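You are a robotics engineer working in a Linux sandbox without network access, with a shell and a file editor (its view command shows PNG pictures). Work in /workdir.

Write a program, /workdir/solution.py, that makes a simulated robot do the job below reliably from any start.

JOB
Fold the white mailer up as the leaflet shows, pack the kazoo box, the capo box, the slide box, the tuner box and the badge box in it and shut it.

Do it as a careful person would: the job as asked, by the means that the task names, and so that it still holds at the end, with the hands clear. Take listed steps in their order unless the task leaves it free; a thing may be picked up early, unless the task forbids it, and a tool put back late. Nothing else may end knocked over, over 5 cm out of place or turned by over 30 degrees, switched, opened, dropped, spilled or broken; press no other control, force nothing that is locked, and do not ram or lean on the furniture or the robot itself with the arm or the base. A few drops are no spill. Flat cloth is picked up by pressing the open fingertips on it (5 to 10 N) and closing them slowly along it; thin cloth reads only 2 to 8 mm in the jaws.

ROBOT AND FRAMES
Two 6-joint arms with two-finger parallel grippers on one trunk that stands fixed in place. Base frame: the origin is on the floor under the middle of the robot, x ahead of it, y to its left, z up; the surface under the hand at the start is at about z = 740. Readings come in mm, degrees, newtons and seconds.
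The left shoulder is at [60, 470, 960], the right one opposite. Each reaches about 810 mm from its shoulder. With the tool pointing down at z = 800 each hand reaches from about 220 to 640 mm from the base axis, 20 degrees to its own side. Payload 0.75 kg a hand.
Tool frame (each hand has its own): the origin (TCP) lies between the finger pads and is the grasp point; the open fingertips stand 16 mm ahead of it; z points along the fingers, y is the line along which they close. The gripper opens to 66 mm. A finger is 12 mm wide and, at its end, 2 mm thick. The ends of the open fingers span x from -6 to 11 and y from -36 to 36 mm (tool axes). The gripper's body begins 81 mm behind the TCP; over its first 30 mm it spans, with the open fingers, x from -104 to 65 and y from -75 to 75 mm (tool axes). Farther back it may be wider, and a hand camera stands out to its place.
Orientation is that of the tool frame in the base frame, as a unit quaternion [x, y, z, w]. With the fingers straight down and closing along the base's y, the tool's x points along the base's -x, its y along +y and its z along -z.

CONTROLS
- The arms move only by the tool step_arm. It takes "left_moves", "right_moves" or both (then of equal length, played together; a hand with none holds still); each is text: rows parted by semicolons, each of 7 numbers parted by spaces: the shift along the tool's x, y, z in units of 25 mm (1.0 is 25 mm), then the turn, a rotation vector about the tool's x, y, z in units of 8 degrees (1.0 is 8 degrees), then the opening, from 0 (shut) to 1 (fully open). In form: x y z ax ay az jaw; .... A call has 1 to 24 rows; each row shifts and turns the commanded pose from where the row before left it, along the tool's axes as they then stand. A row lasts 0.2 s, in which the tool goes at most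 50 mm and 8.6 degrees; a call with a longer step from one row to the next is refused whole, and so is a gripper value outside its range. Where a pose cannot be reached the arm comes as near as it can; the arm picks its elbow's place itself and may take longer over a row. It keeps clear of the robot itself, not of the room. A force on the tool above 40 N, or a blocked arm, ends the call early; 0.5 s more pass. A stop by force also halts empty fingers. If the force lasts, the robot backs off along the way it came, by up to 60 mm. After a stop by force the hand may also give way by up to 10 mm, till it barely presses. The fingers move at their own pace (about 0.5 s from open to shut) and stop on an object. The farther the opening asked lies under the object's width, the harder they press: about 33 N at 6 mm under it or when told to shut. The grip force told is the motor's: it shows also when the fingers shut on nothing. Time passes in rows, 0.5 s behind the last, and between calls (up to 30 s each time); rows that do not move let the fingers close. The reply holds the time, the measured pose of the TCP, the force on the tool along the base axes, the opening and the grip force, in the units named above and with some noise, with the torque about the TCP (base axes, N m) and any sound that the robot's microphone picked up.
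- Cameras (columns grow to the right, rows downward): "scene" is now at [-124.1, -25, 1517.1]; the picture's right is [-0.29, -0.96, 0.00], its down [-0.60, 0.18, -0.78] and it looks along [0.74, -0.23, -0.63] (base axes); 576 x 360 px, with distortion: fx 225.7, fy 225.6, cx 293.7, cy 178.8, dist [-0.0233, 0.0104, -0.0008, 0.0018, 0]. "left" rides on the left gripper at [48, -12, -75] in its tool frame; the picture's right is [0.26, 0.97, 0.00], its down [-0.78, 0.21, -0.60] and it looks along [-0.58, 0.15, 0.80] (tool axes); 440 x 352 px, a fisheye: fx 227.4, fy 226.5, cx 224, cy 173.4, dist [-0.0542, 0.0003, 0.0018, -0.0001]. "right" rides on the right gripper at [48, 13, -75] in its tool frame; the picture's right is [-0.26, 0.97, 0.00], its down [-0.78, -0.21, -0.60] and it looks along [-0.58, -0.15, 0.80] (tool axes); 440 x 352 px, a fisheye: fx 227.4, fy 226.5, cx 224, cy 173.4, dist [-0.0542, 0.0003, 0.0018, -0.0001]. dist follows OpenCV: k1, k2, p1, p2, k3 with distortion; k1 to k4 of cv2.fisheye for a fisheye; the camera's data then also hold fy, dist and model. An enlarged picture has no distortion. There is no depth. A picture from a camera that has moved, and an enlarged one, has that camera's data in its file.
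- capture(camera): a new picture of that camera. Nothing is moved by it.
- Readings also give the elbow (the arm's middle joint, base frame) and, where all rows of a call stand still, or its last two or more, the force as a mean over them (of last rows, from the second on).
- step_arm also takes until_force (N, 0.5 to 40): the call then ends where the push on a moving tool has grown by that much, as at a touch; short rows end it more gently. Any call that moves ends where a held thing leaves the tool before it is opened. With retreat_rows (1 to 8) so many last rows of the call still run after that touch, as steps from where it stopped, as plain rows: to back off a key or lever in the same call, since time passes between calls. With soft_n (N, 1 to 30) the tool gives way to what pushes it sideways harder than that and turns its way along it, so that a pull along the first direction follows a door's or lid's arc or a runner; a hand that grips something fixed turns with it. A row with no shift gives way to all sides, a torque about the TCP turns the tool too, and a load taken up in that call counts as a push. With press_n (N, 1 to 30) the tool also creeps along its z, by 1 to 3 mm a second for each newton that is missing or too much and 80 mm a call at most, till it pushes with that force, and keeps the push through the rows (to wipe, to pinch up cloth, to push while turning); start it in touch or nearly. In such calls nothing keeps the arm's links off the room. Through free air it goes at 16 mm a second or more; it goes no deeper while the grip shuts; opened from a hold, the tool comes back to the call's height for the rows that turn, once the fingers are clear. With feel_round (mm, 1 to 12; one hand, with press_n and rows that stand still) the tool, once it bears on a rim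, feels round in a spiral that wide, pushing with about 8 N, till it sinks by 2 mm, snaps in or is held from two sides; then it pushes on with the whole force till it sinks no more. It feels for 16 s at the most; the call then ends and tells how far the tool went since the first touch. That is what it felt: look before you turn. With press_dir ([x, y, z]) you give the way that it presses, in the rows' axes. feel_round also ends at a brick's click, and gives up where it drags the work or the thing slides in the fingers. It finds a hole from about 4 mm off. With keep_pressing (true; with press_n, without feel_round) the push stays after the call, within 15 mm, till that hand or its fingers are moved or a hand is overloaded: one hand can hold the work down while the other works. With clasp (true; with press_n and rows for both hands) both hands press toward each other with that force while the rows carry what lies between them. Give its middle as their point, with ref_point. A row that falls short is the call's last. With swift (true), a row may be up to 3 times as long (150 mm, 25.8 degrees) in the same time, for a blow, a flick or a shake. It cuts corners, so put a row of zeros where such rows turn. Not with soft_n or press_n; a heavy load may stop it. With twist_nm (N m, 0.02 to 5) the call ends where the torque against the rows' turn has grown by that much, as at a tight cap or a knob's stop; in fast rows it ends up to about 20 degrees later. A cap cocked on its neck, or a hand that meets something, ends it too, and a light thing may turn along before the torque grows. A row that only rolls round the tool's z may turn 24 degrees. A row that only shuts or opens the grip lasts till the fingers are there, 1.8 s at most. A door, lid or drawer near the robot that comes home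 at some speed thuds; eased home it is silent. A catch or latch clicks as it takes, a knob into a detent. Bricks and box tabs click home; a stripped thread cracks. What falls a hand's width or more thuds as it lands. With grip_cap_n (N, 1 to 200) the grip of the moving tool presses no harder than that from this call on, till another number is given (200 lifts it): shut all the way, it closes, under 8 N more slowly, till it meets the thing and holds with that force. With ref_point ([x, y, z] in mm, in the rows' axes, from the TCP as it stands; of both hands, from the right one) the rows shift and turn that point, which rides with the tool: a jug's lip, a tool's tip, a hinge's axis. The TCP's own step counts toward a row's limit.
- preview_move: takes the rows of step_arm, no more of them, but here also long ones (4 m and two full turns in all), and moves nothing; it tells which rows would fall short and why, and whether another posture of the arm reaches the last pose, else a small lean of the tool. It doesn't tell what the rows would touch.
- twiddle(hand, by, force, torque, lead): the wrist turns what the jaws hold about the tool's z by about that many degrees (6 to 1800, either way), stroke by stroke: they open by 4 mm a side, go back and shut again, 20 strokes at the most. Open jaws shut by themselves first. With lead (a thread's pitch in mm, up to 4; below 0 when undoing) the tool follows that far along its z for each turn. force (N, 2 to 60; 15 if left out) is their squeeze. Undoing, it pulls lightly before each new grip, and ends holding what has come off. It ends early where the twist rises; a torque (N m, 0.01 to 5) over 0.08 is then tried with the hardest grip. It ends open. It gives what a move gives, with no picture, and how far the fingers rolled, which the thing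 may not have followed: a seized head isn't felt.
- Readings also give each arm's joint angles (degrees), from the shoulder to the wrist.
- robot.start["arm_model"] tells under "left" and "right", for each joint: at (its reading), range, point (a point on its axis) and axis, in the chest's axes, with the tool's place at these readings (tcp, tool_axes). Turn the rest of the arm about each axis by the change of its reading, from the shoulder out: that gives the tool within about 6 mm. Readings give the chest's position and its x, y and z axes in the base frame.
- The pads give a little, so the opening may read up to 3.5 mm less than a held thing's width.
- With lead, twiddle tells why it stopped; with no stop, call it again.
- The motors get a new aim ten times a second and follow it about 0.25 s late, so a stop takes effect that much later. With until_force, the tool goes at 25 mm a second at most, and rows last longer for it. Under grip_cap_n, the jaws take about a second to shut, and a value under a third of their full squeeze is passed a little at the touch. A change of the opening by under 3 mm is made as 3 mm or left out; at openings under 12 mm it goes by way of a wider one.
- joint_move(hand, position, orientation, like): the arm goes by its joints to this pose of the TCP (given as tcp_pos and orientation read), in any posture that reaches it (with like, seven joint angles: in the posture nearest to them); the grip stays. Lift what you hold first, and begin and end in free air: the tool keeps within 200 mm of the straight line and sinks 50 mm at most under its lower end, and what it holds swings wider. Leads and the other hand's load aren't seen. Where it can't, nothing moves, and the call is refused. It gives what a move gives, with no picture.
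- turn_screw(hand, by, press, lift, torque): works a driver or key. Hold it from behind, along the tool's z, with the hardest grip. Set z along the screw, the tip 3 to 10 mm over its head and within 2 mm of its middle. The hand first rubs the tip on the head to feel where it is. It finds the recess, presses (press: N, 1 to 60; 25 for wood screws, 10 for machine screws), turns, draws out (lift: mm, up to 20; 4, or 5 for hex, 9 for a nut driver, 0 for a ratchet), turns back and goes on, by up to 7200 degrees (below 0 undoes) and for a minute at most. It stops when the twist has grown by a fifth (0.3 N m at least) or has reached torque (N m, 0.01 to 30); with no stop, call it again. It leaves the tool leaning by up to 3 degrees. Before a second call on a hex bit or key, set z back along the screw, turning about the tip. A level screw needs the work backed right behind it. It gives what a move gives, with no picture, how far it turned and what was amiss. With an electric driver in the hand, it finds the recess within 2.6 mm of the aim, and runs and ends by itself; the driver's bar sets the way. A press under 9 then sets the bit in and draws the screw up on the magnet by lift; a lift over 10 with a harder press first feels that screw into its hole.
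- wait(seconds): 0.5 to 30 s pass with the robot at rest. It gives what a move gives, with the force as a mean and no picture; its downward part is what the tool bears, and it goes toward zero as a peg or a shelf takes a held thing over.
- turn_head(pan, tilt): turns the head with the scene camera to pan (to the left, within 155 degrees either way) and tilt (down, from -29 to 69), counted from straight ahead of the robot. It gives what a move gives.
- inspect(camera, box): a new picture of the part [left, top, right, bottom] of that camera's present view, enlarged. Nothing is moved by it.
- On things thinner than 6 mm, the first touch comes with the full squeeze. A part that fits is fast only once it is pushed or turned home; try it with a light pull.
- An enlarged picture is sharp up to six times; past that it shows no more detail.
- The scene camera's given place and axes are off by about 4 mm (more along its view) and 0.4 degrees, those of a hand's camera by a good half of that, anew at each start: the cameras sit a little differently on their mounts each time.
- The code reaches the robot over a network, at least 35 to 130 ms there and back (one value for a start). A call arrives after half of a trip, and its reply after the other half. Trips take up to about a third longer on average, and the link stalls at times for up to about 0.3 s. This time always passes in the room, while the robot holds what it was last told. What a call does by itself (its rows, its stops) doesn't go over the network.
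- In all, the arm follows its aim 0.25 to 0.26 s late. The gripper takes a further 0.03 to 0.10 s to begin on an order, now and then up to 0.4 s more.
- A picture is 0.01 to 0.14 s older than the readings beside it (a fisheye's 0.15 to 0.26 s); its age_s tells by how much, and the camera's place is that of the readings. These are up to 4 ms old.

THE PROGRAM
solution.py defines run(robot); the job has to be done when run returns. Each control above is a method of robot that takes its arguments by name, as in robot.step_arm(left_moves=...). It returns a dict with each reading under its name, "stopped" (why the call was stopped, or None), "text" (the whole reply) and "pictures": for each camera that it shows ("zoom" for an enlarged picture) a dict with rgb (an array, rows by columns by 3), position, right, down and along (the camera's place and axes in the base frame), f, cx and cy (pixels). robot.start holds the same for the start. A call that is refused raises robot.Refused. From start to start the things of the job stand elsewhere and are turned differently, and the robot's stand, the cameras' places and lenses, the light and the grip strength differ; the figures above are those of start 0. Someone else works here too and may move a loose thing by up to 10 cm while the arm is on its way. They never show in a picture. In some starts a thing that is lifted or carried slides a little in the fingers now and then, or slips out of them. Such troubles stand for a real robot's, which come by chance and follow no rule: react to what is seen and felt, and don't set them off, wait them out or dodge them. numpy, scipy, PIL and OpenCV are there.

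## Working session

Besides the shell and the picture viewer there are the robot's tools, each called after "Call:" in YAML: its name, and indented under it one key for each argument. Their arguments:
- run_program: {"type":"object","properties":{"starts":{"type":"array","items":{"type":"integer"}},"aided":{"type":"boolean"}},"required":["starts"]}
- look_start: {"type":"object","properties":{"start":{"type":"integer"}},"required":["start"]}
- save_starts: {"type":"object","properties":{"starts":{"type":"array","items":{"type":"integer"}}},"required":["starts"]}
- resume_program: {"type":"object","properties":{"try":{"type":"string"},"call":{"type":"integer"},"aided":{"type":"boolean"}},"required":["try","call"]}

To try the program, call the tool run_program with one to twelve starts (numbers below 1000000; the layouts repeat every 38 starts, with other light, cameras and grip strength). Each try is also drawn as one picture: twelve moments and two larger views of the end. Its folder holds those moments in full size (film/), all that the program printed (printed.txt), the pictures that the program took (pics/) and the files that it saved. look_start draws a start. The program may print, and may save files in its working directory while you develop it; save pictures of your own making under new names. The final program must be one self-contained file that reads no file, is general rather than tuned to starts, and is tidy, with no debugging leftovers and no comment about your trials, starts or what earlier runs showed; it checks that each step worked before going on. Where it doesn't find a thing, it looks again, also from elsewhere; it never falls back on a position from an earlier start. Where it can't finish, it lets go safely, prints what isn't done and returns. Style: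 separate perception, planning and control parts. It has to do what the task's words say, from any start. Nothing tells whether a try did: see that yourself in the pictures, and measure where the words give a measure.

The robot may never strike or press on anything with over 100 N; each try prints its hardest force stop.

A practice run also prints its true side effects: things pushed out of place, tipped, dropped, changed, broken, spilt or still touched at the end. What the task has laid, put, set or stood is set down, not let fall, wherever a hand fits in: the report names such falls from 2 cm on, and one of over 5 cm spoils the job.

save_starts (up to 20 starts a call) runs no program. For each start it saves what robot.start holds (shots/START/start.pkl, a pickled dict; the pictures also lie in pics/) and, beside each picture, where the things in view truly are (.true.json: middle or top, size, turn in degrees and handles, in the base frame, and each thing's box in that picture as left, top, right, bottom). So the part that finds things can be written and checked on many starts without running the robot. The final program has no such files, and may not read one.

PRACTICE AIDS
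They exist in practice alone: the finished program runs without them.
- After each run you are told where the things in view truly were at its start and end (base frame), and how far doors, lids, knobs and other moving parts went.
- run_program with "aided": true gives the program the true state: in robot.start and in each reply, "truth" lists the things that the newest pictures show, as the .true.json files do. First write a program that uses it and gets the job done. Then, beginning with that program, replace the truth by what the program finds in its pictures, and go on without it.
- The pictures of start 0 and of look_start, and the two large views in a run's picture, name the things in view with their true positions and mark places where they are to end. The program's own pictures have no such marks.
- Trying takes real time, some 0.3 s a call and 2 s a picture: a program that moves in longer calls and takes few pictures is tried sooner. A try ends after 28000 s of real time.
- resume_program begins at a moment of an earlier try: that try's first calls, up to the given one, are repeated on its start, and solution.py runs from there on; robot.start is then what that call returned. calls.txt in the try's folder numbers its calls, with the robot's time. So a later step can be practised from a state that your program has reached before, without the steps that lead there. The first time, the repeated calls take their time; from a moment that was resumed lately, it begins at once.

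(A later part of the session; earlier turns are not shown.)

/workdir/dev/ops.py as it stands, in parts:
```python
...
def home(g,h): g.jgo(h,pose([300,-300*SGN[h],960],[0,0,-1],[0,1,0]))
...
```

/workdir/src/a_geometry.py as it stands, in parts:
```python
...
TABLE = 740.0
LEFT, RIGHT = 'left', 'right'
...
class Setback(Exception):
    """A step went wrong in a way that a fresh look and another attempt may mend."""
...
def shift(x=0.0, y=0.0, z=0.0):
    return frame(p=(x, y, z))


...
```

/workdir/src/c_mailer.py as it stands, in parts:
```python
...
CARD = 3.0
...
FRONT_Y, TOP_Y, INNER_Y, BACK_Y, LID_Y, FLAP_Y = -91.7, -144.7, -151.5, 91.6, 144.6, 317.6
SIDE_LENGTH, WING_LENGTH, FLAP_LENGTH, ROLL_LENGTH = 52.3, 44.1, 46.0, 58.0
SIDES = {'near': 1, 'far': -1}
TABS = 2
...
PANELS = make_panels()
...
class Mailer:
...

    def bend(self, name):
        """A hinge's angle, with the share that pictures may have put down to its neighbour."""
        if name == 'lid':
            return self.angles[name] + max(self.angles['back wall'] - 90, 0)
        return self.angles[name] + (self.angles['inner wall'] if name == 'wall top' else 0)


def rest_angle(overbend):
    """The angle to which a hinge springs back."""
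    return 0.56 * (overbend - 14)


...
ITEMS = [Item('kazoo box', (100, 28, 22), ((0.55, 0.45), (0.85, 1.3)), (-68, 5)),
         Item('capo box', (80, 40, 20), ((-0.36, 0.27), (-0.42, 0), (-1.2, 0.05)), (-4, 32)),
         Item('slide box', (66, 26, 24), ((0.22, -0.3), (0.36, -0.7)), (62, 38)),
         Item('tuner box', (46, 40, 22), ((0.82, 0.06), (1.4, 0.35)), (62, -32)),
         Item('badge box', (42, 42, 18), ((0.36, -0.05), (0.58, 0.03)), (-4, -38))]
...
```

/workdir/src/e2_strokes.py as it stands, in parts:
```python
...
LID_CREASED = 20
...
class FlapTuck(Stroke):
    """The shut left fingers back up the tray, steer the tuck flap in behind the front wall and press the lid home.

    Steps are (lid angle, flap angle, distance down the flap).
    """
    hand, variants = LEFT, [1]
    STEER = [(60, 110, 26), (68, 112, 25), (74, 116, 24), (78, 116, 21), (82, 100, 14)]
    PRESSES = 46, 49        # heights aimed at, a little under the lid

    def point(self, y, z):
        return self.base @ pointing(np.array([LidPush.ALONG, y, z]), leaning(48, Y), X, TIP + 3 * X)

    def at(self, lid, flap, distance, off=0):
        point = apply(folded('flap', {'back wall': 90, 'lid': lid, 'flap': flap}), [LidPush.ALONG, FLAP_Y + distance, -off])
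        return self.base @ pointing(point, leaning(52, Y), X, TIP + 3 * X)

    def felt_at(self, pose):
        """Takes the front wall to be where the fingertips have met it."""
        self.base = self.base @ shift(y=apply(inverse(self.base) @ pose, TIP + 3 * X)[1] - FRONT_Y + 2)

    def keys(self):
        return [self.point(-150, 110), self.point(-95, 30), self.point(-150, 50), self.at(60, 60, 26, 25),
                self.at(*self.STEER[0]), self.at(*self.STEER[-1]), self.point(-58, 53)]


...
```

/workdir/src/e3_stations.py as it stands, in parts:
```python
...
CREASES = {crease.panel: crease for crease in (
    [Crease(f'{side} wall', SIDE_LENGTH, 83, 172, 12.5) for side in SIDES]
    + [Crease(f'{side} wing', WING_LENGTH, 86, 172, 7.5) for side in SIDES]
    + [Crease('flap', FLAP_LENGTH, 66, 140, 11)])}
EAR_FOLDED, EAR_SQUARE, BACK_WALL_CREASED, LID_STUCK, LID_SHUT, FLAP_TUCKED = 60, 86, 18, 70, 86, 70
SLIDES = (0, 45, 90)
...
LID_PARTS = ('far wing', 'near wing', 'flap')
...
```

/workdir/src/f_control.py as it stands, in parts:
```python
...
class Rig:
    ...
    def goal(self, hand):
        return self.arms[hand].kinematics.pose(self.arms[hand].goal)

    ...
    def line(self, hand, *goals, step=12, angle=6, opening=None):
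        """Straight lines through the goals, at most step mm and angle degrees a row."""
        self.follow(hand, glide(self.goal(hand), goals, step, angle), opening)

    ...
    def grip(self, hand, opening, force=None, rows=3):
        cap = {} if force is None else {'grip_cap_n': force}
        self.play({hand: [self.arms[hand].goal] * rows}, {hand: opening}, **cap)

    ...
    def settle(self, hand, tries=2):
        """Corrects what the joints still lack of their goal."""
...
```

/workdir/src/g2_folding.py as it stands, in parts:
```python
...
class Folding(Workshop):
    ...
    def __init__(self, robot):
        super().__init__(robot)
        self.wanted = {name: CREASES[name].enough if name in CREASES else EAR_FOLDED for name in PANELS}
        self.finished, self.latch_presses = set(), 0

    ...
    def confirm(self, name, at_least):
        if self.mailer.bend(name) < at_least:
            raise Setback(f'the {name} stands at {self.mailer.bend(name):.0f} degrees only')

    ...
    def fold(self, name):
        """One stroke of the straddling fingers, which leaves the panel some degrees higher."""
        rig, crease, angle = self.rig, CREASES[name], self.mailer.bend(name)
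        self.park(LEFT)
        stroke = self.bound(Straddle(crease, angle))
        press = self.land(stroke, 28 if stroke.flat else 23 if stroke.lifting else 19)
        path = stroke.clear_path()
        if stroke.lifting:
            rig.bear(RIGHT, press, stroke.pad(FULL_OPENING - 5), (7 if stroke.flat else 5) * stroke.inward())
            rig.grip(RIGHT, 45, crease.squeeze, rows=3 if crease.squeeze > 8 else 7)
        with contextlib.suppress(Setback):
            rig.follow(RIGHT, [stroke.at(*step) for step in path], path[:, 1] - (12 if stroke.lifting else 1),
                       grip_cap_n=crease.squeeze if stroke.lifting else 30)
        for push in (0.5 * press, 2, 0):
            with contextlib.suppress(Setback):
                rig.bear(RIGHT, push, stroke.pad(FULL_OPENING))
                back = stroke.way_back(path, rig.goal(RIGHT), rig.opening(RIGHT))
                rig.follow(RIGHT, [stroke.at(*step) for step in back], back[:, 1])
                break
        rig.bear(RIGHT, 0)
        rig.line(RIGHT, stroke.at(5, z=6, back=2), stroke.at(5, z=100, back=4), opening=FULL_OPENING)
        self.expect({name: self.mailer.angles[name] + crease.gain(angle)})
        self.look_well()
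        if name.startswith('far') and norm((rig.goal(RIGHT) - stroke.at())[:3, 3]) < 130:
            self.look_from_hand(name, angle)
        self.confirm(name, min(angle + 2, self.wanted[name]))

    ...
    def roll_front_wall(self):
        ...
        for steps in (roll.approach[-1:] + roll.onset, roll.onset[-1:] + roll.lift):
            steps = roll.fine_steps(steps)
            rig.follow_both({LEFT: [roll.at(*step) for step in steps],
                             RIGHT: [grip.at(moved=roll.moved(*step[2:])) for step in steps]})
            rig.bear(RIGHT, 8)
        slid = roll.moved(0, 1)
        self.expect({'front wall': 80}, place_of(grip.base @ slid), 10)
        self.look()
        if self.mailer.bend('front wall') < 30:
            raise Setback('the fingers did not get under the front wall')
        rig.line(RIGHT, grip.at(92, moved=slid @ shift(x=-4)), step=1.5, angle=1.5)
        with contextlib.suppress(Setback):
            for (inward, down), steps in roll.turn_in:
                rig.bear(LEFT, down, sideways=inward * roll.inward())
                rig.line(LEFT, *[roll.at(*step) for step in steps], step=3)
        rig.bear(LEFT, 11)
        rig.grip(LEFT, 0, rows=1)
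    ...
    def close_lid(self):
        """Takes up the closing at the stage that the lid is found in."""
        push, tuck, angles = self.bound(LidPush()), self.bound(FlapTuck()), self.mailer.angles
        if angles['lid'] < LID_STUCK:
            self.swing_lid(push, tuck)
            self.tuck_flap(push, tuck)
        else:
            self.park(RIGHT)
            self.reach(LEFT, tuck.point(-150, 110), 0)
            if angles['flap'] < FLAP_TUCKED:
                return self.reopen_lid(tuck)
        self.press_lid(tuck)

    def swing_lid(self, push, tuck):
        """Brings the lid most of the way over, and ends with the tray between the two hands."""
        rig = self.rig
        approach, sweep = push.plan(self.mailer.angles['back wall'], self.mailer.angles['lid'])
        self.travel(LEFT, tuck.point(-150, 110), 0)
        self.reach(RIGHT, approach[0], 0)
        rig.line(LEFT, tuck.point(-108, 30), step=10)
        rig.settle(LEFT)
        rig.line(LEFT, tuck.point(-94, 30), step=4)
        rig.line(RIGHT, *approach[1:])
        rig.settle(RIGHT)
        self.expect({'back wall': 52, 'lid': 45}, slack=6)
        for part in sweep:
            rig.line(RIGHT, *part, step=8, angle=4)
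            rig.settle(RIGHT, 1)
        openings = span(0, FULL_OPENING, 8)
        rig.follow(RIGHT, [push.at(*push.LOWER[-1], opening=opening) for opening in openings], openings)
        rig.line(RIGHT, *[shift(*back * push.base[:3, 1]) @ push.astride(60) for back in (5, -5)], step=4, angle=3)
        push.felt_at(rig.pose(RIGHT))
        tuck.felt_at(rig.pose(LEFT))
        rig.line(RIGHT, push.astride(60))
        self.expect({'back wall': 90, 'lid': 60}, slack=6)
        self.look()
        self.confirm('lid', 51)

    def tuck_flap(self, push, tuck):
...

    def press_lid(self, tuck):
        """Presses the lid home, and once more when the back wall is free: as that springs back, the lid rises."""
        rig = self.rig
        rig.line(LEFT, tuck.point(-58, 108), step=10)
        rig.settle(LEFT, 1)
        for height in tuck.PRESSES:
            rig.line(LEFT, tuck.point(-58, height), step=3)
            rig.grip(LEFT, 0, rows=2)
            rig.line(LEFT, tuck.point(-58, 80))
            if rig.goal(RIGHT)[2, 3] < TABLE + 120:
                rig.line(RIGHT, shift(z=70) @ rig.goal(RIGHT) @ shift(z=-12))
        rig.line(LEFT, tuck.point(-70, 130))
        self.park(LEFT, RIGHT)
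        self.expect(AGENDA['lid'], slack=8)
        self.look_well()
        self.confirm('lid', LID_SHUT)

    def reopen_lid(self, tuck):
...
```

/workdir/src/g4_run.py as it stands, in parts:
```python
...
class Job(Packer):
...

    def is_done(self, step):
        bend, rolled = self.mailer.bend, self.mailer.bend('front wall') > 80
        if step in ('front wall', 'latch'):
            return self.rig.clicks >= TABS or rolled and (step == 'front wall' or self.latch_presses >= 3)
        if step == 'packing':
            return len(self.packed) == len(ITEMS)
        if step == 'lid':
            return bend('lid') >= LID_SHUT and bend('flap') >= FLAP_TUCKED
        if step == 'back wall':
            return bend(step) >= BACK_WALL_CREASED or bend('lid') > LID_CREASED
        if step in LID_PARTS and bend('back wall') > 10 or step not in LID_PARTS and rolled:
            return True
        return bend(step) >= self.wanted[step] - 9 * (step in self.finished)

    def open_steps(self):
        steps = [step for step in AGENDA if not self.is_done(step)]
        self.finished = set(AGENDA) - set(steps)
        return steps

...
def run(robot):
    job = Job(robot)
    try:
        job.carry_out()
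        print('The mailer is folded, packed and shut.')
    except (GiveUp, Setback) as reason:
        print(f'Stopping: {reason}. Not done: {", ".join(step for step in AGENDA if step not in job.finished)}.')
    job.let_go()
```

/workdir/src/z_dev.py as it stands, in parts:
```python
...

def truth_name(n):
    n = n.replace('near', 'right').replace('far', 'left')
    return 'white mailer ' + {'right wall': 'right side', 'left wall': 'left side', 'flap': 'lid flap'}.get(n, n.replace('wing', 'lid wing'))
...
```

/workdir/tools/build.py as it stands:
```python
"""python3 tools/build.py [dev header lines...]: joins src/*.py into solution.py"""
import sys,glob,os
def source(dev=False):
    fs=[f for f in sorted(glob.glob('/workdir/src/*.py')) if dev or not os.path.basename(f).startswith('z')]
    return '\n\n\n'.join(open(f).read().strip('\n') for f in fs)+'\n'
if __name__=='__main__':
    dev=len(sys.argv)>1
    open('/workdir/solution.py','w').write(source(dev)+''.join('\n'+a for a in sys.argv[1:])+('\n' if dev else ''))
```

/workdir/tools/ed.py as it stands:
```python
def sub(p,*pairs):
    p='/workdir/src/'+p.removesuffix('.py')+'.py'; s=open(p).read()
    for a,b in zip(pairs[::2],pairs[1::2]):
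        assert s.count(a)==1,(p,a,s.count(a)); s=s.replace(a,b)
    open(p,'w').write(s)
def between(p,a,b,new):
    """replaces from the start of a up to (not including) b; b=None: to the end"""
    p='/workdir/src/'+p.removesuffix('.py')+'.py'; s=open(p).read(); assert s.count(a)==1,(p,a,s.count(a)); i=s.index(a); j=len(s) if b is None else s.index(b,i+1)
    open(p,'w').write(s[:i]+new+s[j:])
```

```bash
cd /workdir/tools; export OMP_NUM_THREADS=1 PYTHONPATH=$PYTHONPATH:.; python3 - <<'E'
from ed import *
sub('e2_strokes','PRESSES = 46, 49        # heights aimed at, a little under the lid','PRESSES = 46, 51        # heights aimed at, a little under the lid')
sub('g2_folding','''        self.confirm('lid', LID_SHUT)
''','''        if not self.is_shut():
            raise Setback('the lid is not shut')

    def is_shut(self):
        angles = self.mailer.angles
        return angles['back wall'] + angles['lid'] >= LID_SHUT and angles['flap'] >= FLAP_TUCKED
''')
sub('g4_run',"return bend('lid') >= LID_SHUT and bend('flap') >= FLAP_TUCKED","return self.is_shut()")
sub('e3_stations',"EAR_FOLDED, EAR_SQUARE, BACK_WALL_CREASED, LID_STUCK, LID_SHUT, FLAP_TUCKED = 60, 86, 18, 70, 86, 70",
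"EAR_FOLDED, EAR_SQUARE, BACK_WALL_CREASED, LID_STUCK, FLAP_TUCKED = 60, 86, 18, 70, 70\nLID_SHUT = 178.3            # the angles of back wall and lid together")
E
grep -n "fl=" ../runs/108_start7[34]/notes.txt | tail -4; cat ../src/d2_tracking.py
```

```text
../runs/108_start74/notes.txt:130:  look 695 (392,-211,187.1) fl=51 
../runs/108_start74/notes.txt:133:  look 709 (393,-210,187.1) fl=75 
../runs/108_start74/notes.txt:141:  look 771 (420,-204,184.5) bw=30 l=-2 fl=67 nbe=85 fbe=89 
../runs/108_start74/notes.txt:235:  look 1042 (434,-202,185.0) bw=88 l=90 fl=73 
# ======================================================================================================
# Perception: the mailer in any state of folding
# ======================================================================================================

NAMES = list(PANELS)
LABEL_ORIGIN = np.array([170, 215])


def panel_labels():
    """A millimetre map of the flat blank that holds the number of the panel at each place, or -1."""
    labels = np.full((340, 590), -1, np.int16)
    for number, panel in enumerate(PANELS.values()):
        cv2.fillPoly(labels, [np.rint(np.array(panel.outline) + LABEL_ORIGIN)[:, ::-1].astype(np.int32)], number)
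    return labels


def label_at(labels, points):
    cells = np.clip(np.rint(points[..., :2] + LABEL_ORIGIN), 0, np.array(labels.shape) - 1).astype(int)
    return labels[cells[..., 0], cells[..., 1]]


def card_samples(step):
    """Samples of all panels: their panel, flat place, outward normal, and the hinge that they lie on.

    That hinge is 0 for samples on a cut edge and -1 for those within a face.
    """
    rims = [rim_samples(panel.outline, step, 9) for panel in PANELS.values()]
    owners = np.concatenate([np.full(len(points), number) for number, (points, _) in enumerate(rims)])
    points, outward = (np.vstack(parts) for parts in zip(*rims))
    beside, hinges = label_at(LABELS, points + 2.5 * outward), np.zeros(len(owners), int)
    for number, parent in enumerate([NAMES.index(panel.parent) for panel in PANELS.values() if panel.parent], 1):
        hinges[(owners == number) & (beside == parent) | (owners == parent) & (beside == number)] = number
    faces = grid(*[np.arange(low, 400, 7 * step ** 0.5) for low in (-146, -190)], [0])
    faces = faces[label_at(cores(11), faces) > 0]
    return (np.r_[owners, label_at(LABELS, faces)], np.r_[points, faces], np.r_[outward, 0 * faces + X],
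            np.r_[hinges, [-1] * len(faces)])


def cores(size):
    """The map of labels without the panels' borders."""
    return np.where(ndimage.minimum_filter(LABELS, size) == ndimage.maximum_filter(LABELS, size), LABELS, -1)


LABELS = panel_labels()
CORES, FINE_RIMS, COARSE_RIMS = cores(3), card_samples(5), card_samples(12)


@dataclass
class Outline:
    """Samples of the edges that a camera sees of the card, in the base frame."""
    points: np.ndarray      # on the rim of the face that shows
    tangents: np.ndarray
    cuts: np.ndarray        # the middle of the cut edge beside each point
    brown: np.ndarray       # how much of that cut edge shows, from 0 to 1
    weights: np.ndarray     # 0 where there is nothing to be seen
    on_rim: np.ndarray

    def part(self, keep):
        return Outline(*(values[keep] for values in vars(self).values()))

    def moved(self, poses):
        return Outline(apply(poses, self.points), apply(frame(poses[..., :3, :3]), self.tangents), apply(poses, self.cuts),
                       self.brown, self.weights, self.on_rim)


def panel_frames(mailer):
    return np.stack(np.broadcast_arrays(*[mailer.pose @ folded(name, mailer.angles) for name in NAMES]), -3)


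def outline_of(mailer, eye, rims):
    """The outline of a mailer, whose angles may be arrays, as seen from eye."""
    owners, flat, outward, hinges = rims
    frames = panel_frames(mailer)
    own = frames[..., owners, :3, :]
    cuts = (own[..., :3] @ (flat + Z * CARD / 2)[..., None])[..., 0] + own[..., 3]
    outward, view = (own[..., :3] @ outward[..., None])[..., 0], unit(eye - cuts)
    inner = (own[..., 2] * view).sum(-1) > 0
    facing = own[..., 2] * np.where(inner, 1, -1)[..., None]
    tangents = np.cross(outward, facing)
    bends = np.stack(np.broadcast_arrays(0, *[mailer.angles[name] for name in NAMES[1:]]), -1)[..., hinges]
    weights = np.where(hinges < 0, (facing * view).sum(-1),
                       norm(np.cross(tangents, view)) * np.where(hinges == 0, 1, 0.5 * ~inner * (bends > 25)))
    for number, local in enumerate(np.moveaxis(inverse(frames), -3, 0)):
        start, end = apply(local, cuts), apply(local, eye)[..., None, :]
        part = (CARD / 2 - start[..., 2:]) / (end - start)[..., 2:]
        weights *= (part[..., 0] < 0.004) | (label_at(CORES, start + part * (end - start)) != number)
    bared, lit = (outward * view).sum(-1) * (hinges == 0), np.clip(2.5 * outward[..., 2] + 0.5, 0, 1)
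    points = cuts + facing * (CARD / 2 - 2 * np.clip(4 * bared, 0, 1) * (1 - lit))[..., None]
    return Outline(points, tangents, cuts, lit * np.clip(2.5 * bared - 0.5, 0, 1), weights, hinges >= 0)


def shadow_of(shot, centres, radii):
    """The pixels that spheres cover."""
    mask = np.zeros(shot.rgb.shape[:2], np.uint8)
    for pixel, size in zip(shot.project(centres), radii * shot.picture['f'] / norm(centres - shot.pose[:3, 3])):
        cv2.circle(mask, tuple(np.clip(pixel, -1e4, 1e4).astype(int).tolist()), int(size), 1, -1)
    return mask


def saturated(value, half):
    return value ** 2 / (value ** 2 + half ** 2)


class CardView:
    """A picture prepared for finding the card's edges: steps from card to anything else, and brown lines."""
    BLOOM = 0.7             # pixels by which white seems to reach beyond its edge

    def __init__(self, shot, white, robot):
        self.shot, self.white, self.layers = shot, white, {}
        colours = cv2.GaussianBlur(shot.rgb, (0, 0), 0.6) / white.astype(np.float32)
        red, green, blue = np.moveaxis(np.log(colours + 0.08), 2, 0)
        warm = cv2.morphologyEx(red - blue, cv2.MORPH_OPEN, np.ones((7, 7)))
        self.line = np.maximum(red - blue - warm - 0.03, 0)
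        alien = np.clip(np.max([(green - red) / 0.07 - 0.9, np.abs(warm - 0.06) / 0.08 - 2.6, (red - green) / 0.1 - 2], 0), 0, 1)
        dark = (colours.max(2) < 0.45) * shadow_of(shot, *robot)
        free = 1 - cv2.dilate(cv2.morphologyEx(dark, cv2.MORPH_OPEN, np.ones((5, 5))), np.ones((7, 7)))
        self.looks = np.dstack([np.minimum(red, blue), 2.2 * np.clip(warm, -0.2, 0.2), alien, free]).astype(np.float32)

    def layer(self, slack):
        if slack not in self.layers:
            line = cv2.dilate(self.line, np.ones((slack + 1,) * 2))
            self.layers[slack] = [cv2.GaussianBlur(image, (0, 0), 0.4 + slack / 2) for image in (self.looks, line)]
        return self.layers[slack]

    def evidence(self, outline, slack=0, offsets=None):
        """How well each sample meets its edge to within slack pixels, and whether it is in view."""
        pixels, normals = self.shot.cross_directions(outline.points, outline.tangents)
        cuts = self.shot.project(outline.cuts)
        beyond = 1.3 + slack + 2 * np.maximum(((cuts - pixels) * normals).sum(-1), 0)
        pixels = pixels + (self.BLOOM * (1 - outline.brown))[..., None] * normals
        if offsets is not None:
            pixels, cuts = (values + offsets[:, None, None] * normals for values in (pixels, cuts))
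        looks, lines = self.layer(slack)
        face, inside, outside = (sample(looks, pixels + normals * reach) 
                                 for reach in (-3 - slack, -1.3 - slack, beyond[..., None]))
        change, line = (inside - outside)[..., :2], saturated(sample(lines, cuts), 0.04)
        step = saturated(norm(change) * np.where(change.sum(-1) > 0, 1, 0.45) * (1 - face[..., 2]), 0.17)
        edge = (1 - 0.5 * outline.brown) * (1.4 * step - 0.4) + outline.brown * (1.6 * line - 0.5)
        return (np.where(outline.on_rim, edge - 0.3 * face[..., 2] * (1 - line), -face[..., 2]),
                np.minimum(inside, outside)[..., 3] * self.shot.holds(pixels))


@dataclass
class Doubt:
    """How far the mailer may be from what is expected of it."""
    slack: float = 2.0
    former: dict = field(default_factory=dict)      # angles of worked hinges before the action
    vague: bool = False

    def note(self, mailer, angles, slack, vague):
        self.slack, self.vague = max(self.slack, slack), self.vague or vague
        self.former = {**{name: mailer.angles[name] for name in angles}, **self.former}


class MailerFit:
    """Fits the mailer's place and angles to pictures from one camera."""
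    COUPLED = (('back wall', 'lid'), ('front wall', 'wall top'), ('wall top', 'inner wall'))

    def __init__(self, expected, doubt, rigid=()):
        self.expected, self.doubt, self.mailer = expected, doubt, expected
        self.hinges = [name for name in expected.angles if name not in rigid]
        self.views = []

    def outline(self, samples, **changes):
        mailer = Mailer(self.mailer.place, {**self.mailer.angles, **changes})
        return outline_of(mailer, self.views[0].shot.pose[:3, 3], samples)

    def evidence(self, outline, slack=0):
        """Per sample, the weighted evidence of all pictures and the weight of what is in view."""
        values, known = np.moveaxis([view.evidence(outline, slack) for view in self.views], 1, 0)
        weights = outline.weights * np.minimum(known.sum(0), 1)
        return weights * (values * known).sum(0) / (known.sum(0) + 1e-6), weights

    def find_place(self, reach, yaws, step):
        """Searches ever finer grids of places."""
        whole = self.outline(COARSE_RIMS)
        floppy = {*self.doubt.former, *(name for name in ('back wall', 'lid') if self.mailer.angles[name] > 5)}
        whole.weights *= np.array([0.4 if floppy & set(lineage(name)) else 1 for name in NAMES])[COARSE_RIMS[0]]
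        outline = whole.part(whole.weights > 0.1).moved(inverse(self.mailer.pose))
        steps = np.array([step, step, step / 3])
        places = self.mailer.place + grid(*[np.arange(-n, n + 1) for n in np.ceil([reach, reach, yaws] / steps)]) * steps
        scale = self.views[0].shot.picture['f'] / norm(self.mailer.pose[:3, 3] - self.views[0].shot.pose[:3, 3])
        while True:
            slack = 2 * int(steps[0] * scale / 3)
            merits = in_batches(lambda some: self.evidence(outline.moved(lying(some)), slack)[0].sum(1), places, 500)
            seeds = places[np.argsort(-merits)[:int(3 * steps[0])]]
            if steps[0] < 1.6:
                break
            steps = steps / 2
            places = np.unique((seeds[:, None] + grid(*[(-1, 0, 1)] * 3) * steps).reshape(-1, 3), axis=0)
        self.mailer = Mailer(seeds[0], self.mailer.angles)

    def surprise(self, name, angles):
        """What speaks against angles before the pictures are seen."""
        expected = self.expected.angles[name]
        if name in self.doubt.former:
            low, high = sorted((expected, self.doubt.former[name]))
            return np.log1p(((angles - np.clip(angles, low, high)) / 12) ** 2) / 2 + np.log1p(((angles - expected) / 10) ** 2) / 6
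        return np.log1p(((angles - expected) / (10 if self.doubt.vague else 3)) ** 2) / 2

    def try_angles(self, names, rows, slack=0):
        """Takes the best row of angles. A hinge that was left alone moves only for edges that are seen."""
        leniency = 1 if set(names) & set(self.doubt.former) else 0.4
        shares = np.array([0.5 if name.endswith('ear') and name not in names else 1 for name in NAMES])[COARSE_RIMS[0]]

        def merit(some):
            values = self.evidence(self.outline(COARSE_RIMS, **dict(zip(names, some.T))), slack)[0]
            return np.maximum(values, leniency * values) @ shares - sum(map(self.surprise, names, some.T))

        best = rows[in_batches(merit, rows, 100).argmax()]
        self.mailer = Mailer(self.mailer.place, {**self.mailer.angles, **dict(zip(names, best))})

    def in_doubt(self, name):
        fit, seen, _ = (values[NAMES.index(name)] for values in self.support())
        return name in self.hinges and (name in self.doubt.former or fit < 0.15 and seen > 10)

    def find_angles(self):
        for pair in self.COUPLED:
            if set(pair) <= set(self.hinges) and any(map(self.in_doubt, pair)):
                before = [[self.mailer.angles[name] for name in pair]]
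                self.try_angles(pair, np.vstack([before, grid(span(0, 100, 5), span(0, 112, 4))]), 4)
                near = grid(span(-6, 6, 2), span(-7, 7, 1)) + [self.mailer.angles[name] for name in pair]
                self.try_angles(pair, np.vstack([before, near]))
        for name in filter(self.in_doubt, self.hinges):
            self.try_angles([name], np.r_[self.mailer.angles[name], span(-21 if name.endswith('ear') else 0, 120, 1.5)][:, None])

    def varied(self, x):
        angles = {name: self.mailer.angles[name] + change for name, change in zip(self.hinges, x[3:])}
        return Mailer(self.mailer.place + x[:3], {**self.mailer.angles, **angles})

    def refine(self):
        """Draws place and angles to the edges that lie within a few pixels."""
        outline, offsets = self.outline(FINE_RIMS), span(-3.5, 3.5, 0.5)
        keep = (outline.weights > 0.3) & outline.on_rim
        outline, owners, traces = outline.part(keep), FINE_RIMS[0][keep], []
        flat = inverse(panel_frames(self.mailer))[owners] @ np.c_[outline.points, np.ones(len(owners))][..., None]
        for view in self.views:
            values, known = view.evidence(outline, 0, offsets)
            peak = np.maximum(values - 0.85 * values.max(0), 0) + 1e-9
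            found = (values.max(0) > 0.35) & (known.min(0) > 0.5) & (values[[0, -1]].max(0) < 0.8 * values.max(0))
            pixels, normals = view.shot.cross_directions(outline.points, outline.tangents)
            traces.append((view.shot, found, pixels + normals * (offsets @ peak / peak.sum(0))[:, None], normals))

        def residuals(x):
            points = (panel_frames(self.varied(x))[owners] @ flat)[:, :3, 0]
            return np.concatenate([((shot.project(points) - pixels) * normals).sum(1)[found]
                                   for shot, found, pixels, normals in traces])

        loose = [name in self.doubt.former or abs(self.mailer.angles[name] - self.expected.angles[name]) > 2
                 for name in self.hinges]
        self.mailer = self.varied(robust_fit(residuals, np.r_[4, 4, 2, np.where(loose, 2, 0.25)], 0.6, rounds=3))

    def solve(self, views):
        self.views = views
        self.find_place(self.doubt.slack + 4, self.doubt.slack / 3 + 1, 3 if self.doubt.slack < 8 else 6)
        for _ in range(2):
            self.find_angles()
            self.refine()

    def solve_angles(self, view):
        self.views = [view]
        self.find_angles()
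        self.refine()
        self.refine()

    def search(self, view):
        """Looks for the expected shape far and wide."""
        self.views, self.mailer = [view], self.expected
        self.find_place(132, 36, 12)

    def support(self):
        """Per panel: the mean evidence along its rim, and how many mm of the rim are in view and face the camera."""
        outline = self.outline(FINE_RIMS)
        values, seen, facing = (5 * np.bincount(FINE_RIMS[0], each * outline.on_rim)
                                for each in (*self.evidence(outline), outline.weights))
        return values / (seen + 5), seen, facing

    def framed(self):
        points = apply(self.mailer.pose, shell(self.mailer.angles, rims_only=True))
        return np.any([view.shot.holds(view.shot.project(points)) for view in self.views], 0).mean() > 0.85

    def found(self):
        fit, seen, _ = self.support()
        return fit @ seen > max(0.25 * seen.sum(), 150)

    def clear(self):
        """Whether the panels that have been worked on are well in view."""
        fit, seen, facing = self.support()
        good = (facing < 40) | (seen > 0.45 * facing) & (fit > 0.1)
        return all(good[NAMES.index(name)] for name in self.hinges if name in self.doubt.former)
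```

```bash
cd /workdir/tools; export OMP_NUM_THREADS=1 PYTHONPATH=$PYTHONPATH:.; python3 - <<'E'
from ed import *
sub('g2_folding','''        if not self.is_shut():
            raise Setback('the lid is not shut')

    def is_shut(self):
        angles = self.mailer.angles
        return angles['back wall'] + angles['lid'] >= LID_SHUT and angles['flap'] >= FLAP_TUCKED
''','''        if not self.mailer.is_shut():
            raise Setback('the lid is not shut')
''',"if angles['flap'] < FLAP_TUCKED:","if not self.mailer.flap_is_in():")
sub('g4_run',"return self.is_shut()","return self.mailer.is_shut()")
sub('e3_stations',"EAR_FOLDED, EAR_SQUARE, BACK_WALL_CREASED, LID_STUCK, FLAP_TUCKED = 60, 86, 18, 70, 70\nLID_SHUT = 178.3            # the angles of back wall and lid together",
"EAR_FOLDED, EAR_SQUARE, BACK_WALL_CREASED, LID_STUCK = 60, 86, 18, 70")
between('c_mailer','    def bend(self, name):','\n\ndef rest_angle','''    def lid_gap(self):
        """The degrees that the lid lacks of lying level on the tray."""
        return 180 - self.angles['back wall'] - self.angles['lid']

    def flap_is_in(self):
        """The lower the lid, the flatter a tuck flap that has stayed outside would have to lie."""
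        return self.angles['flap'] > np.interp(self.lid_gap(), (2, 10), (45, 76))

    def is_shut(self):
        return self.lid_gap() < 1.7 and self.flap_is_in()
''')
sub('g2_folding','''        if self.mailer.bend(name) < at_least:
            raise Setback(f'the {name} stands at {self.mailer.bend(name):.0f} degrees only')''','''        if self.mailer.angles[name] < at_least:
            raise Setback(f'the {name} stands at {self.mailer.angles[name]:.0f} degrees only')''',
"CREASES[name], self.mailer.bend(name)","CREASES[name], self.mailer.angles[name]",
"if self.mailer.bend('front wall') < 30:","if self.mailer.angles['front wall'] < 30:",
"        self.confirm('lid', 51)\n","""        if self.mailer.lid_gap() > 39:
            raise Setback('the lid has not come over')
""",
"self.wanted = {name: CREASES[name].enough if name in CREASES else EAR_FOLDED for name in PANELS}\n        self.finished","self.finished",
"min(angle + 2, self.wanted[name])","min(angle + 2, crease.enough)")
between('g4_run','    def is_done(self, step):','    def open_steps','''    def is_done(self, step):
        angles, rolled = self.mailer.angles, self.mailer.angles['front wall'] > 80
        if step in ('front wall', 'latch'):
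            return self.rig.clicks >= TABS or rolled and (step == 'front wall' or self.latch_presses >= 3)
        if step == 'packing':
            return len(self.packed) == len(ITEMS)
        if step == 'lid':
            return self.mailer.is_shut()
        if step == 'back wall':
            return angles[step] >= BACK_WALL_CREASED or angles['lid'] > LID_CREASED
        if step in LID_PARTS and angles['back wall'] > 10 or step not in LID_PARTS and rolled:
            return True
        return angles[step] >= (CREASES[step].enough if step in CREASES else EAR_FOLDED) - 9 * (step in self.finished)

''')
sub('z_dev',"def truth_name(n):","""def bend(m, name):
    if name == 'lid': return m.angles[name] + max(m.angles['back wall'] - 90, 0)
    return m.angles[name] + (m.angles['inner wall'] if name == 'wall top' else 0)
Mailer.bend = bend
def truth_name(n):""")
E
grep -n "bend(\|wanted" ../src/[a-g]*.py; python3 build.py "resumed('108_start74',1000)" "tell_end()" "spoil_closing()"
```

```text
../src/e1_room.py:93:        wanted = np.minimum(np.minimum(free[0] + 2 * steps, free[-1] + 2 * steps[::-1]) - 4, 22)
../src/e1_room.py:94:        spare = (free - wanted).min()
../src/f_control.py:20:        """Leads the wanted posture by the joints' sag and dead band, and by the give that makes the push."""
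```

Call:
resume_program:
  try: "108_start74"
  call: 1000
  aided: true

```text
start 74: the program ran to its end; ended at 2015 s after 156 calls; force stops 0; side effects: none; picture: runs/111_start74/film.png
truly, at the start (base frame, mm): white mailer middle [374.0, -339.0, 741.0], turned -179.0 degrees; kazoo box middle [490.0, 62.0, 760.0], turned -112.0 degrees; white mailer inside top [374.0, -341.0, 743.0], turned -179.0 degrees; capo box middle [424.0, 94.0, 759.0], turned -119.0 degrees; slide box middle [358.0, 125.0, 761.0], turned -110.0 degrees; tuner box middle [307.0, 198.0, 760.0], turned -118.0 degrees; badge box middle [269.0, 118.0, 758.0], turned -111.0 degrees; white mailer left side middle [508.0, -337.0, 741.0], turned to 0.0 degrees (shut 90.0, open 0.0); white mailer left front ear middle [505.0, -219.0, 741.0], turned to -0.0 degrees (shut 90.0, open 0.0); white mailer front wall middle [372.0, -221.0, 741.0], turned to -0.0 degrees (shut 90.0, open 0.0); white mailer wall top middle [372.0, -191.0, 741.0], turned to -0.0 degrees (shut 90.0, open 0.0); order board middle [383.0, 113.0, 744.0], turned -115.0 degrees; white mailer inner wall middle [371.0, -162.0, 741.0], turned to -0.0 degrees (shut 90.0, open 0.0); white mailer left back ear middle [510.0, -455.0, 741.0], turned to 0.0 degrees (shut 90.0, open 0.0); white mailer back wall middle [377.0, -458.0, 741.0], turned to -0.0 degrees (shut 90.0, open 0.0); mailer leaflet middle [704.0, -226.0, 873.0], turned -88.0 degrees
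truly, at the end (base frame, mm): white mailer middle [325.0, -219.0, 741.0], turned 178.0 degrees; white mailer inside top [325.0, -221.0, 743.0], turned 178.0 degrees; white mailer back wall middle [322.0, -311.0, 768.0], turned to 87.7 degrees (shut 90.0, open 0.0); white mailer right back ear middle [245.0, -305.0, 768.0], turned to 89.5 degrees (shut 90.0, open 0.0); white mailer lid middle [325.0, -226.0, 791.0], turned to 94.3 degrees (shut 90.0, open 0.0); white mailer right lid wing middle [224.0, -220.0, 771.0], turned to 92.5 degrees (shut 90.0, open 0.0); white mailer right side middle [218.0, -215.0, 768.0], turned to 89.6 degrees (shut 90.0, open 0.0); white mailer left lid wing middle [427.0, -227.0, 770.0], turned to 88.9 degrees (shut 90.0, open 0.0)
truly, parts that move: white mailer left side turns from 90 (shut) to 0 (open) degrees: 0 at the start, 0 to 89.6 on the way, 89.6 at the end; white mailer left front ear turns from 90 (shut) to 0 (open) degrees: -0 at the start, -0 to -0 on the way, -0 at the end; white mailer front wall turns from 90 (shut) to 0 (open) degrees: -0 at the start, -0 to 90.5 on the way, 89.5 at the end; white mailer wall top turns from 90 (shut) to 0 (open) degrees: -0 at the start, -0 to 81.2 on the way, 81.2 at the end; white mailer inner wall turns from 90 (shut) to 0 (open) degrees: -0 at the start, -0 to 98.8 on the way, 97.9 at the end; white mailer left back ear turns from 90 (shut) to 0 (open) degrees: 0 at the start, 0 to 90.1 on the way, 89.5 at the end; white mailer back wall turns from 90 (shut) to 0 (open) degrees: -0 at the start, -0 to 90.5 on the way, 87.7 at the end; white mailer lid flap turns from 90 (shut) to 0 (open) degrees: 66.2 at the start, 34.5 to 115.8 on the way, 85.5 at the end
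Setback: dev.
Setback: the lid is not shut.
The mailer is folded, packed and shut.
```

```bash
cd /workdir; cat $(ls -d runs/* | tail -1)/notes.txt
```

```text
resumed 108_start74 1000
close_lid @1000 t=1731
  look 1003 (433,-196,185.1) FW=90 wt=80 iw=99 fl=66 nw=89 nwg=93 nfe=90 fw=89 ERR [-1.5 -5.9 -0.1] {}
  look 1027 (435,-199,185.1) bw=90 l=60 nbe=90 fwg=89 fbe=90 ERR [-1.7 -5.3 -0. ] {}
SETBACK dev
let_go @1029 t=1776
  look 1036 (435,-199,185.0) bw=47 l=33 nbe=87 ERR [-2.1 -5.4 -0.3] {}
close_lid @1038 t=1795
  look 1041 (435,-199,185.1)  ERR [-2.3 -5.3 -0.4] {'fwg': -38}
  look 1058 (435,-202,184.3) bw=90 l=59 nbe=90 ERR [-1.6 -5.6 -0.1] {}
press_lid @1063 t=1844
  look 1077 (436,-197,184.7) bw=52 l=53 fl=60 nbe=87 fbe=88 ERR [-1.4 -5.9 -0.3] {'fwg': -75}
SETBACK the lid is not shut
let_go @1079 t=1872
  look 1080 (436,-197,184.7)  ERR [-1.6 -5.9 -0.3] {'fwg': -78}
move_mailer [ 320. -225.  178.] @1082 t=1872
  look 1085 (435,-198,184.5) l=51 fl=74 ERR [-2.  -6.  -0.6] {'fl': -15, 'fwg': 5}
  look 1098 (324,-220,178.3) bw=43 ERR [-2.3 -5.6 -0.1] {'fl': -14, 'fwg': 5}
close_lid @1100 t=1905
  look 1104 (324,-220,178.3)  ERR [-2.2 -5.6 -0. ] {'l': 6, 'fl': -14, 'fwg': 5}
  look 1121 (324,-222,177.8) bw=90 l=61 nbe=90 fbe=90 unclear ERR [-3.5 -4.5 -0.2] {'fl': -14}
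tuck_flap @1123 t=1948
press_lid @1133 t=1971
  look 1147 (325,-219,178.1) bw=88 l=94 fl=86 unclear ERR [-3.2 -5.1 -0.3] {'fwg': 5, 'fbe': -11}
  look 1151 (325,-219,178.1)  unclear ERR [-3.2 -5.1 -0.2] {'fwg': 5, 'fbe': -11}
let_go @1154 t=1998
    1156 end bw=87.7 l=94.3 fl=85.5? nwg=92.5 fwg=88.9 FW=89.5? wt=81.2? iw=97.9? t0
end 1156 cpu 28
```

```bash
cd /workdir/tools; export OMP_NUM_THREADS=1 PYTHONPATH=$PYTHONPATH:.; python3 - <<'E'
from ed import *
sub('e2_strokes','''    PRESSES = 46, 51        # heights aimed at, a little under the lid
''','')
between('g2_folding','    def press_lid(self, tuck):','        rig.line(LEFT, tuck.point(-70, 130))','''    def press_lid(self, tuck):
        """Presses the lid level, and again when the back wall is free: as that springs back, the lid rises."""
        rig, height = self.rig, LID_TOP - 0.5 - 3 * min(self.lid_presses, 3)
        self.lid_presses += 1
        rig.line(LEFT, tuck.point(-58, 108), step=10)
        rig.settle(LEFT, 1)
        for _ in range(2):
            rig.line(LEFT, tuck.point(-58, height), step=3)
            rig.grip(LEFT, 0, rows=2)
            rig.line(LEFT, tuck.point(-58, 80))
            if rig.goal(RIGHT)[2, 3] < TABLE + 120:
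                rig.line(RIGHT, shift(z=70) @ rig.goal(RIGHT) @ shift(z=-12))
''')
sub('g2_folding',"self.finished, self.latch_presses = set(), 0","self.finished, self.latch_presses, self.lid_presses = set(), 0, 0")
sub('c_mailer',"SIDES = {'near': 1, 'far': -1}","LID_TOP = LID_Y - BACK_Y + CARD\nSIDES = {'near': 1, 'far': -1}")
sub('g4_run',"""        print('The mailer is folded, packed and shut.')
""","""        print('The mailer is folded, packed and shut.')
        if job.rig.clicks < TABS:
            print('The tabs of the front wall were pressed, but not heard to click home.')
""")
E
python3 build.py "resumed('108_start74',1000,'108_start69',994)" "tell_end()"
```

```text
(no output)
```

Call:
resume_program:
  try: "108_start74"
  call: 1000
  aided: true

```text
start 74: the program ran to its end; ended at 1844 s after 64 calls; force stops 0; side effects: none; picture: runs/112_start74/film.png
truly, at the start (base frame, mm): white mailer middle [374.0, -339.0, 741.0], turned -179.0 degrees; kazoo box middle [490.0, 62.0, 760.0], turned -112.0 degrees; white mailer inside top [374.0, -341.0, 743.0], turned -179.0 degrees; capo box middle [424.0, 94.0, 759.0], turned -119.0 degrees; slide box middle [358.0, 125.0, 761.0], turned -110.0 degrees; tuner box middle [307.0, 198.0, 760.0], turned -118.0 degrees; badge box middle [269.0, 118.0, 758.0], turned -111.0 degrees; white mailer left side middle [508.0, -337.0, 741.0], turned to 0.0 degrees (shut 90.0, open 0.0); white mailer left front ear middle [505.0, -219.0, 741.0], turned to -0.0 degrees (shut 90.0, open 0.0); white mailer front wall middle [372.0, -221.0, 741.0], turned to -0.0 degrees (shut 90.0, open 0.0); white mailer wall top middle [372.0, -191.0, 741.0], turned to -0.0 degrees (shut 90.0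, open 0.0); order board middle [383.0, 113.0, 744.0], turned -115.0 degrees; white mailer inner wall middle [371.0, -162.0, 741.0], turned to -0.0 degrees (shut 90.0, open 0.0); white mailer left back ear middle [510.0, -455.0, 741.0], turned to 0.0 degrees (shut 90.0, open 0.0); white mailer back wall middle [377.0, -458.0, 741.0], turned to -0.0 degrees (shut 90.0, open 0.0); mailer leaflet middle [704.0, -226.0, 873.0], turned -88.0 degrees
truly, at the end (base frame, mm): white mailer middle [435.0, -197.0, 741.0], turned -175.0 degrees; white mailer inside top [436.0, -199.0, 743.0], turned -175.0 degrees; white mailer right back ear middle [367.0, -292.0, 768.0], turned to 89.8 degrees (shut 90.0, open 0.0); white mailer back wall middle [444.0, -288.0, 768.0], turned to 90.2 degrees (shut 90.0, open 0.0); white mailer right lid wing middle [335.0, -208.0, 771.0], turned to 92.7 degrees (shut 90.0, open 0.0); white mailer right side middle [329.0, -207.0, 768.0], turned to 89.4 degrees (shut 90.0, open 0.0)
truly, parts that move: white mailer left side turns from 90 (shut) to 0 (open) degrees: 0 at the start, 0 to 89.4 on the way, 89.4 at the end; white mailer left front ear turns from 90 (shut) to 0 (open) degrees: -0 at the start, -0 to -0 on the way, -0 at the end; white mailer front wall turns from 90 (shut) to 0 (open) degrees: -0 at the start, -0 to 89.6 on the way, 89.5 at the end; white mailer wall top turns from 90 (shut) to 0 (open) degrees: -0 at the start, -0 to 80.6 on the way, 80.6 at the end; white mailer inner wall turns from 90 (shut) to 0 (open) degrees: -0 at the start, -0 to 98.8 on the way, 98.6 at the end; white mailer left back ear turns from 90 (shut) to 0 (open) degrees: 0 at the start, 0 to 90 on the way, 89.8 at the end; white mailer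 back wall turns from 90 (shut) to 0 (open) degrees: -0 at the start, -0 to 90.5 on the way, 90.2 at the end; white mailer lid flap turns from 90 (shut) to 0 (open) degrees: 66.2 at the start, 66.2 to 115.6 on the way, 88.9 at the end
The mailer is folded, packed and shut.
```

```bash
cd /workdir; tail -6 $(ls -d runs/* | tail -1)/notes.txt
```

```text
press_lid @1039 t=1800
  look 1053 (435,-197,185.0) l=91 fl=89 unclear ERR [-1.1 -5.1  0.1] {'bw': 11}
  look 1058 (435,-197,185.0)  unclear ERR [-1.1 -5.1  0.1] {}
let_go @1062 t=1827
    1064 end bw=90.2 l=91.3? fl=88.9? nwg=92.7 fwg=88.9? FW=89.5? wt=80.6? iw=98.6? t0
end 1064 cpu 12
```

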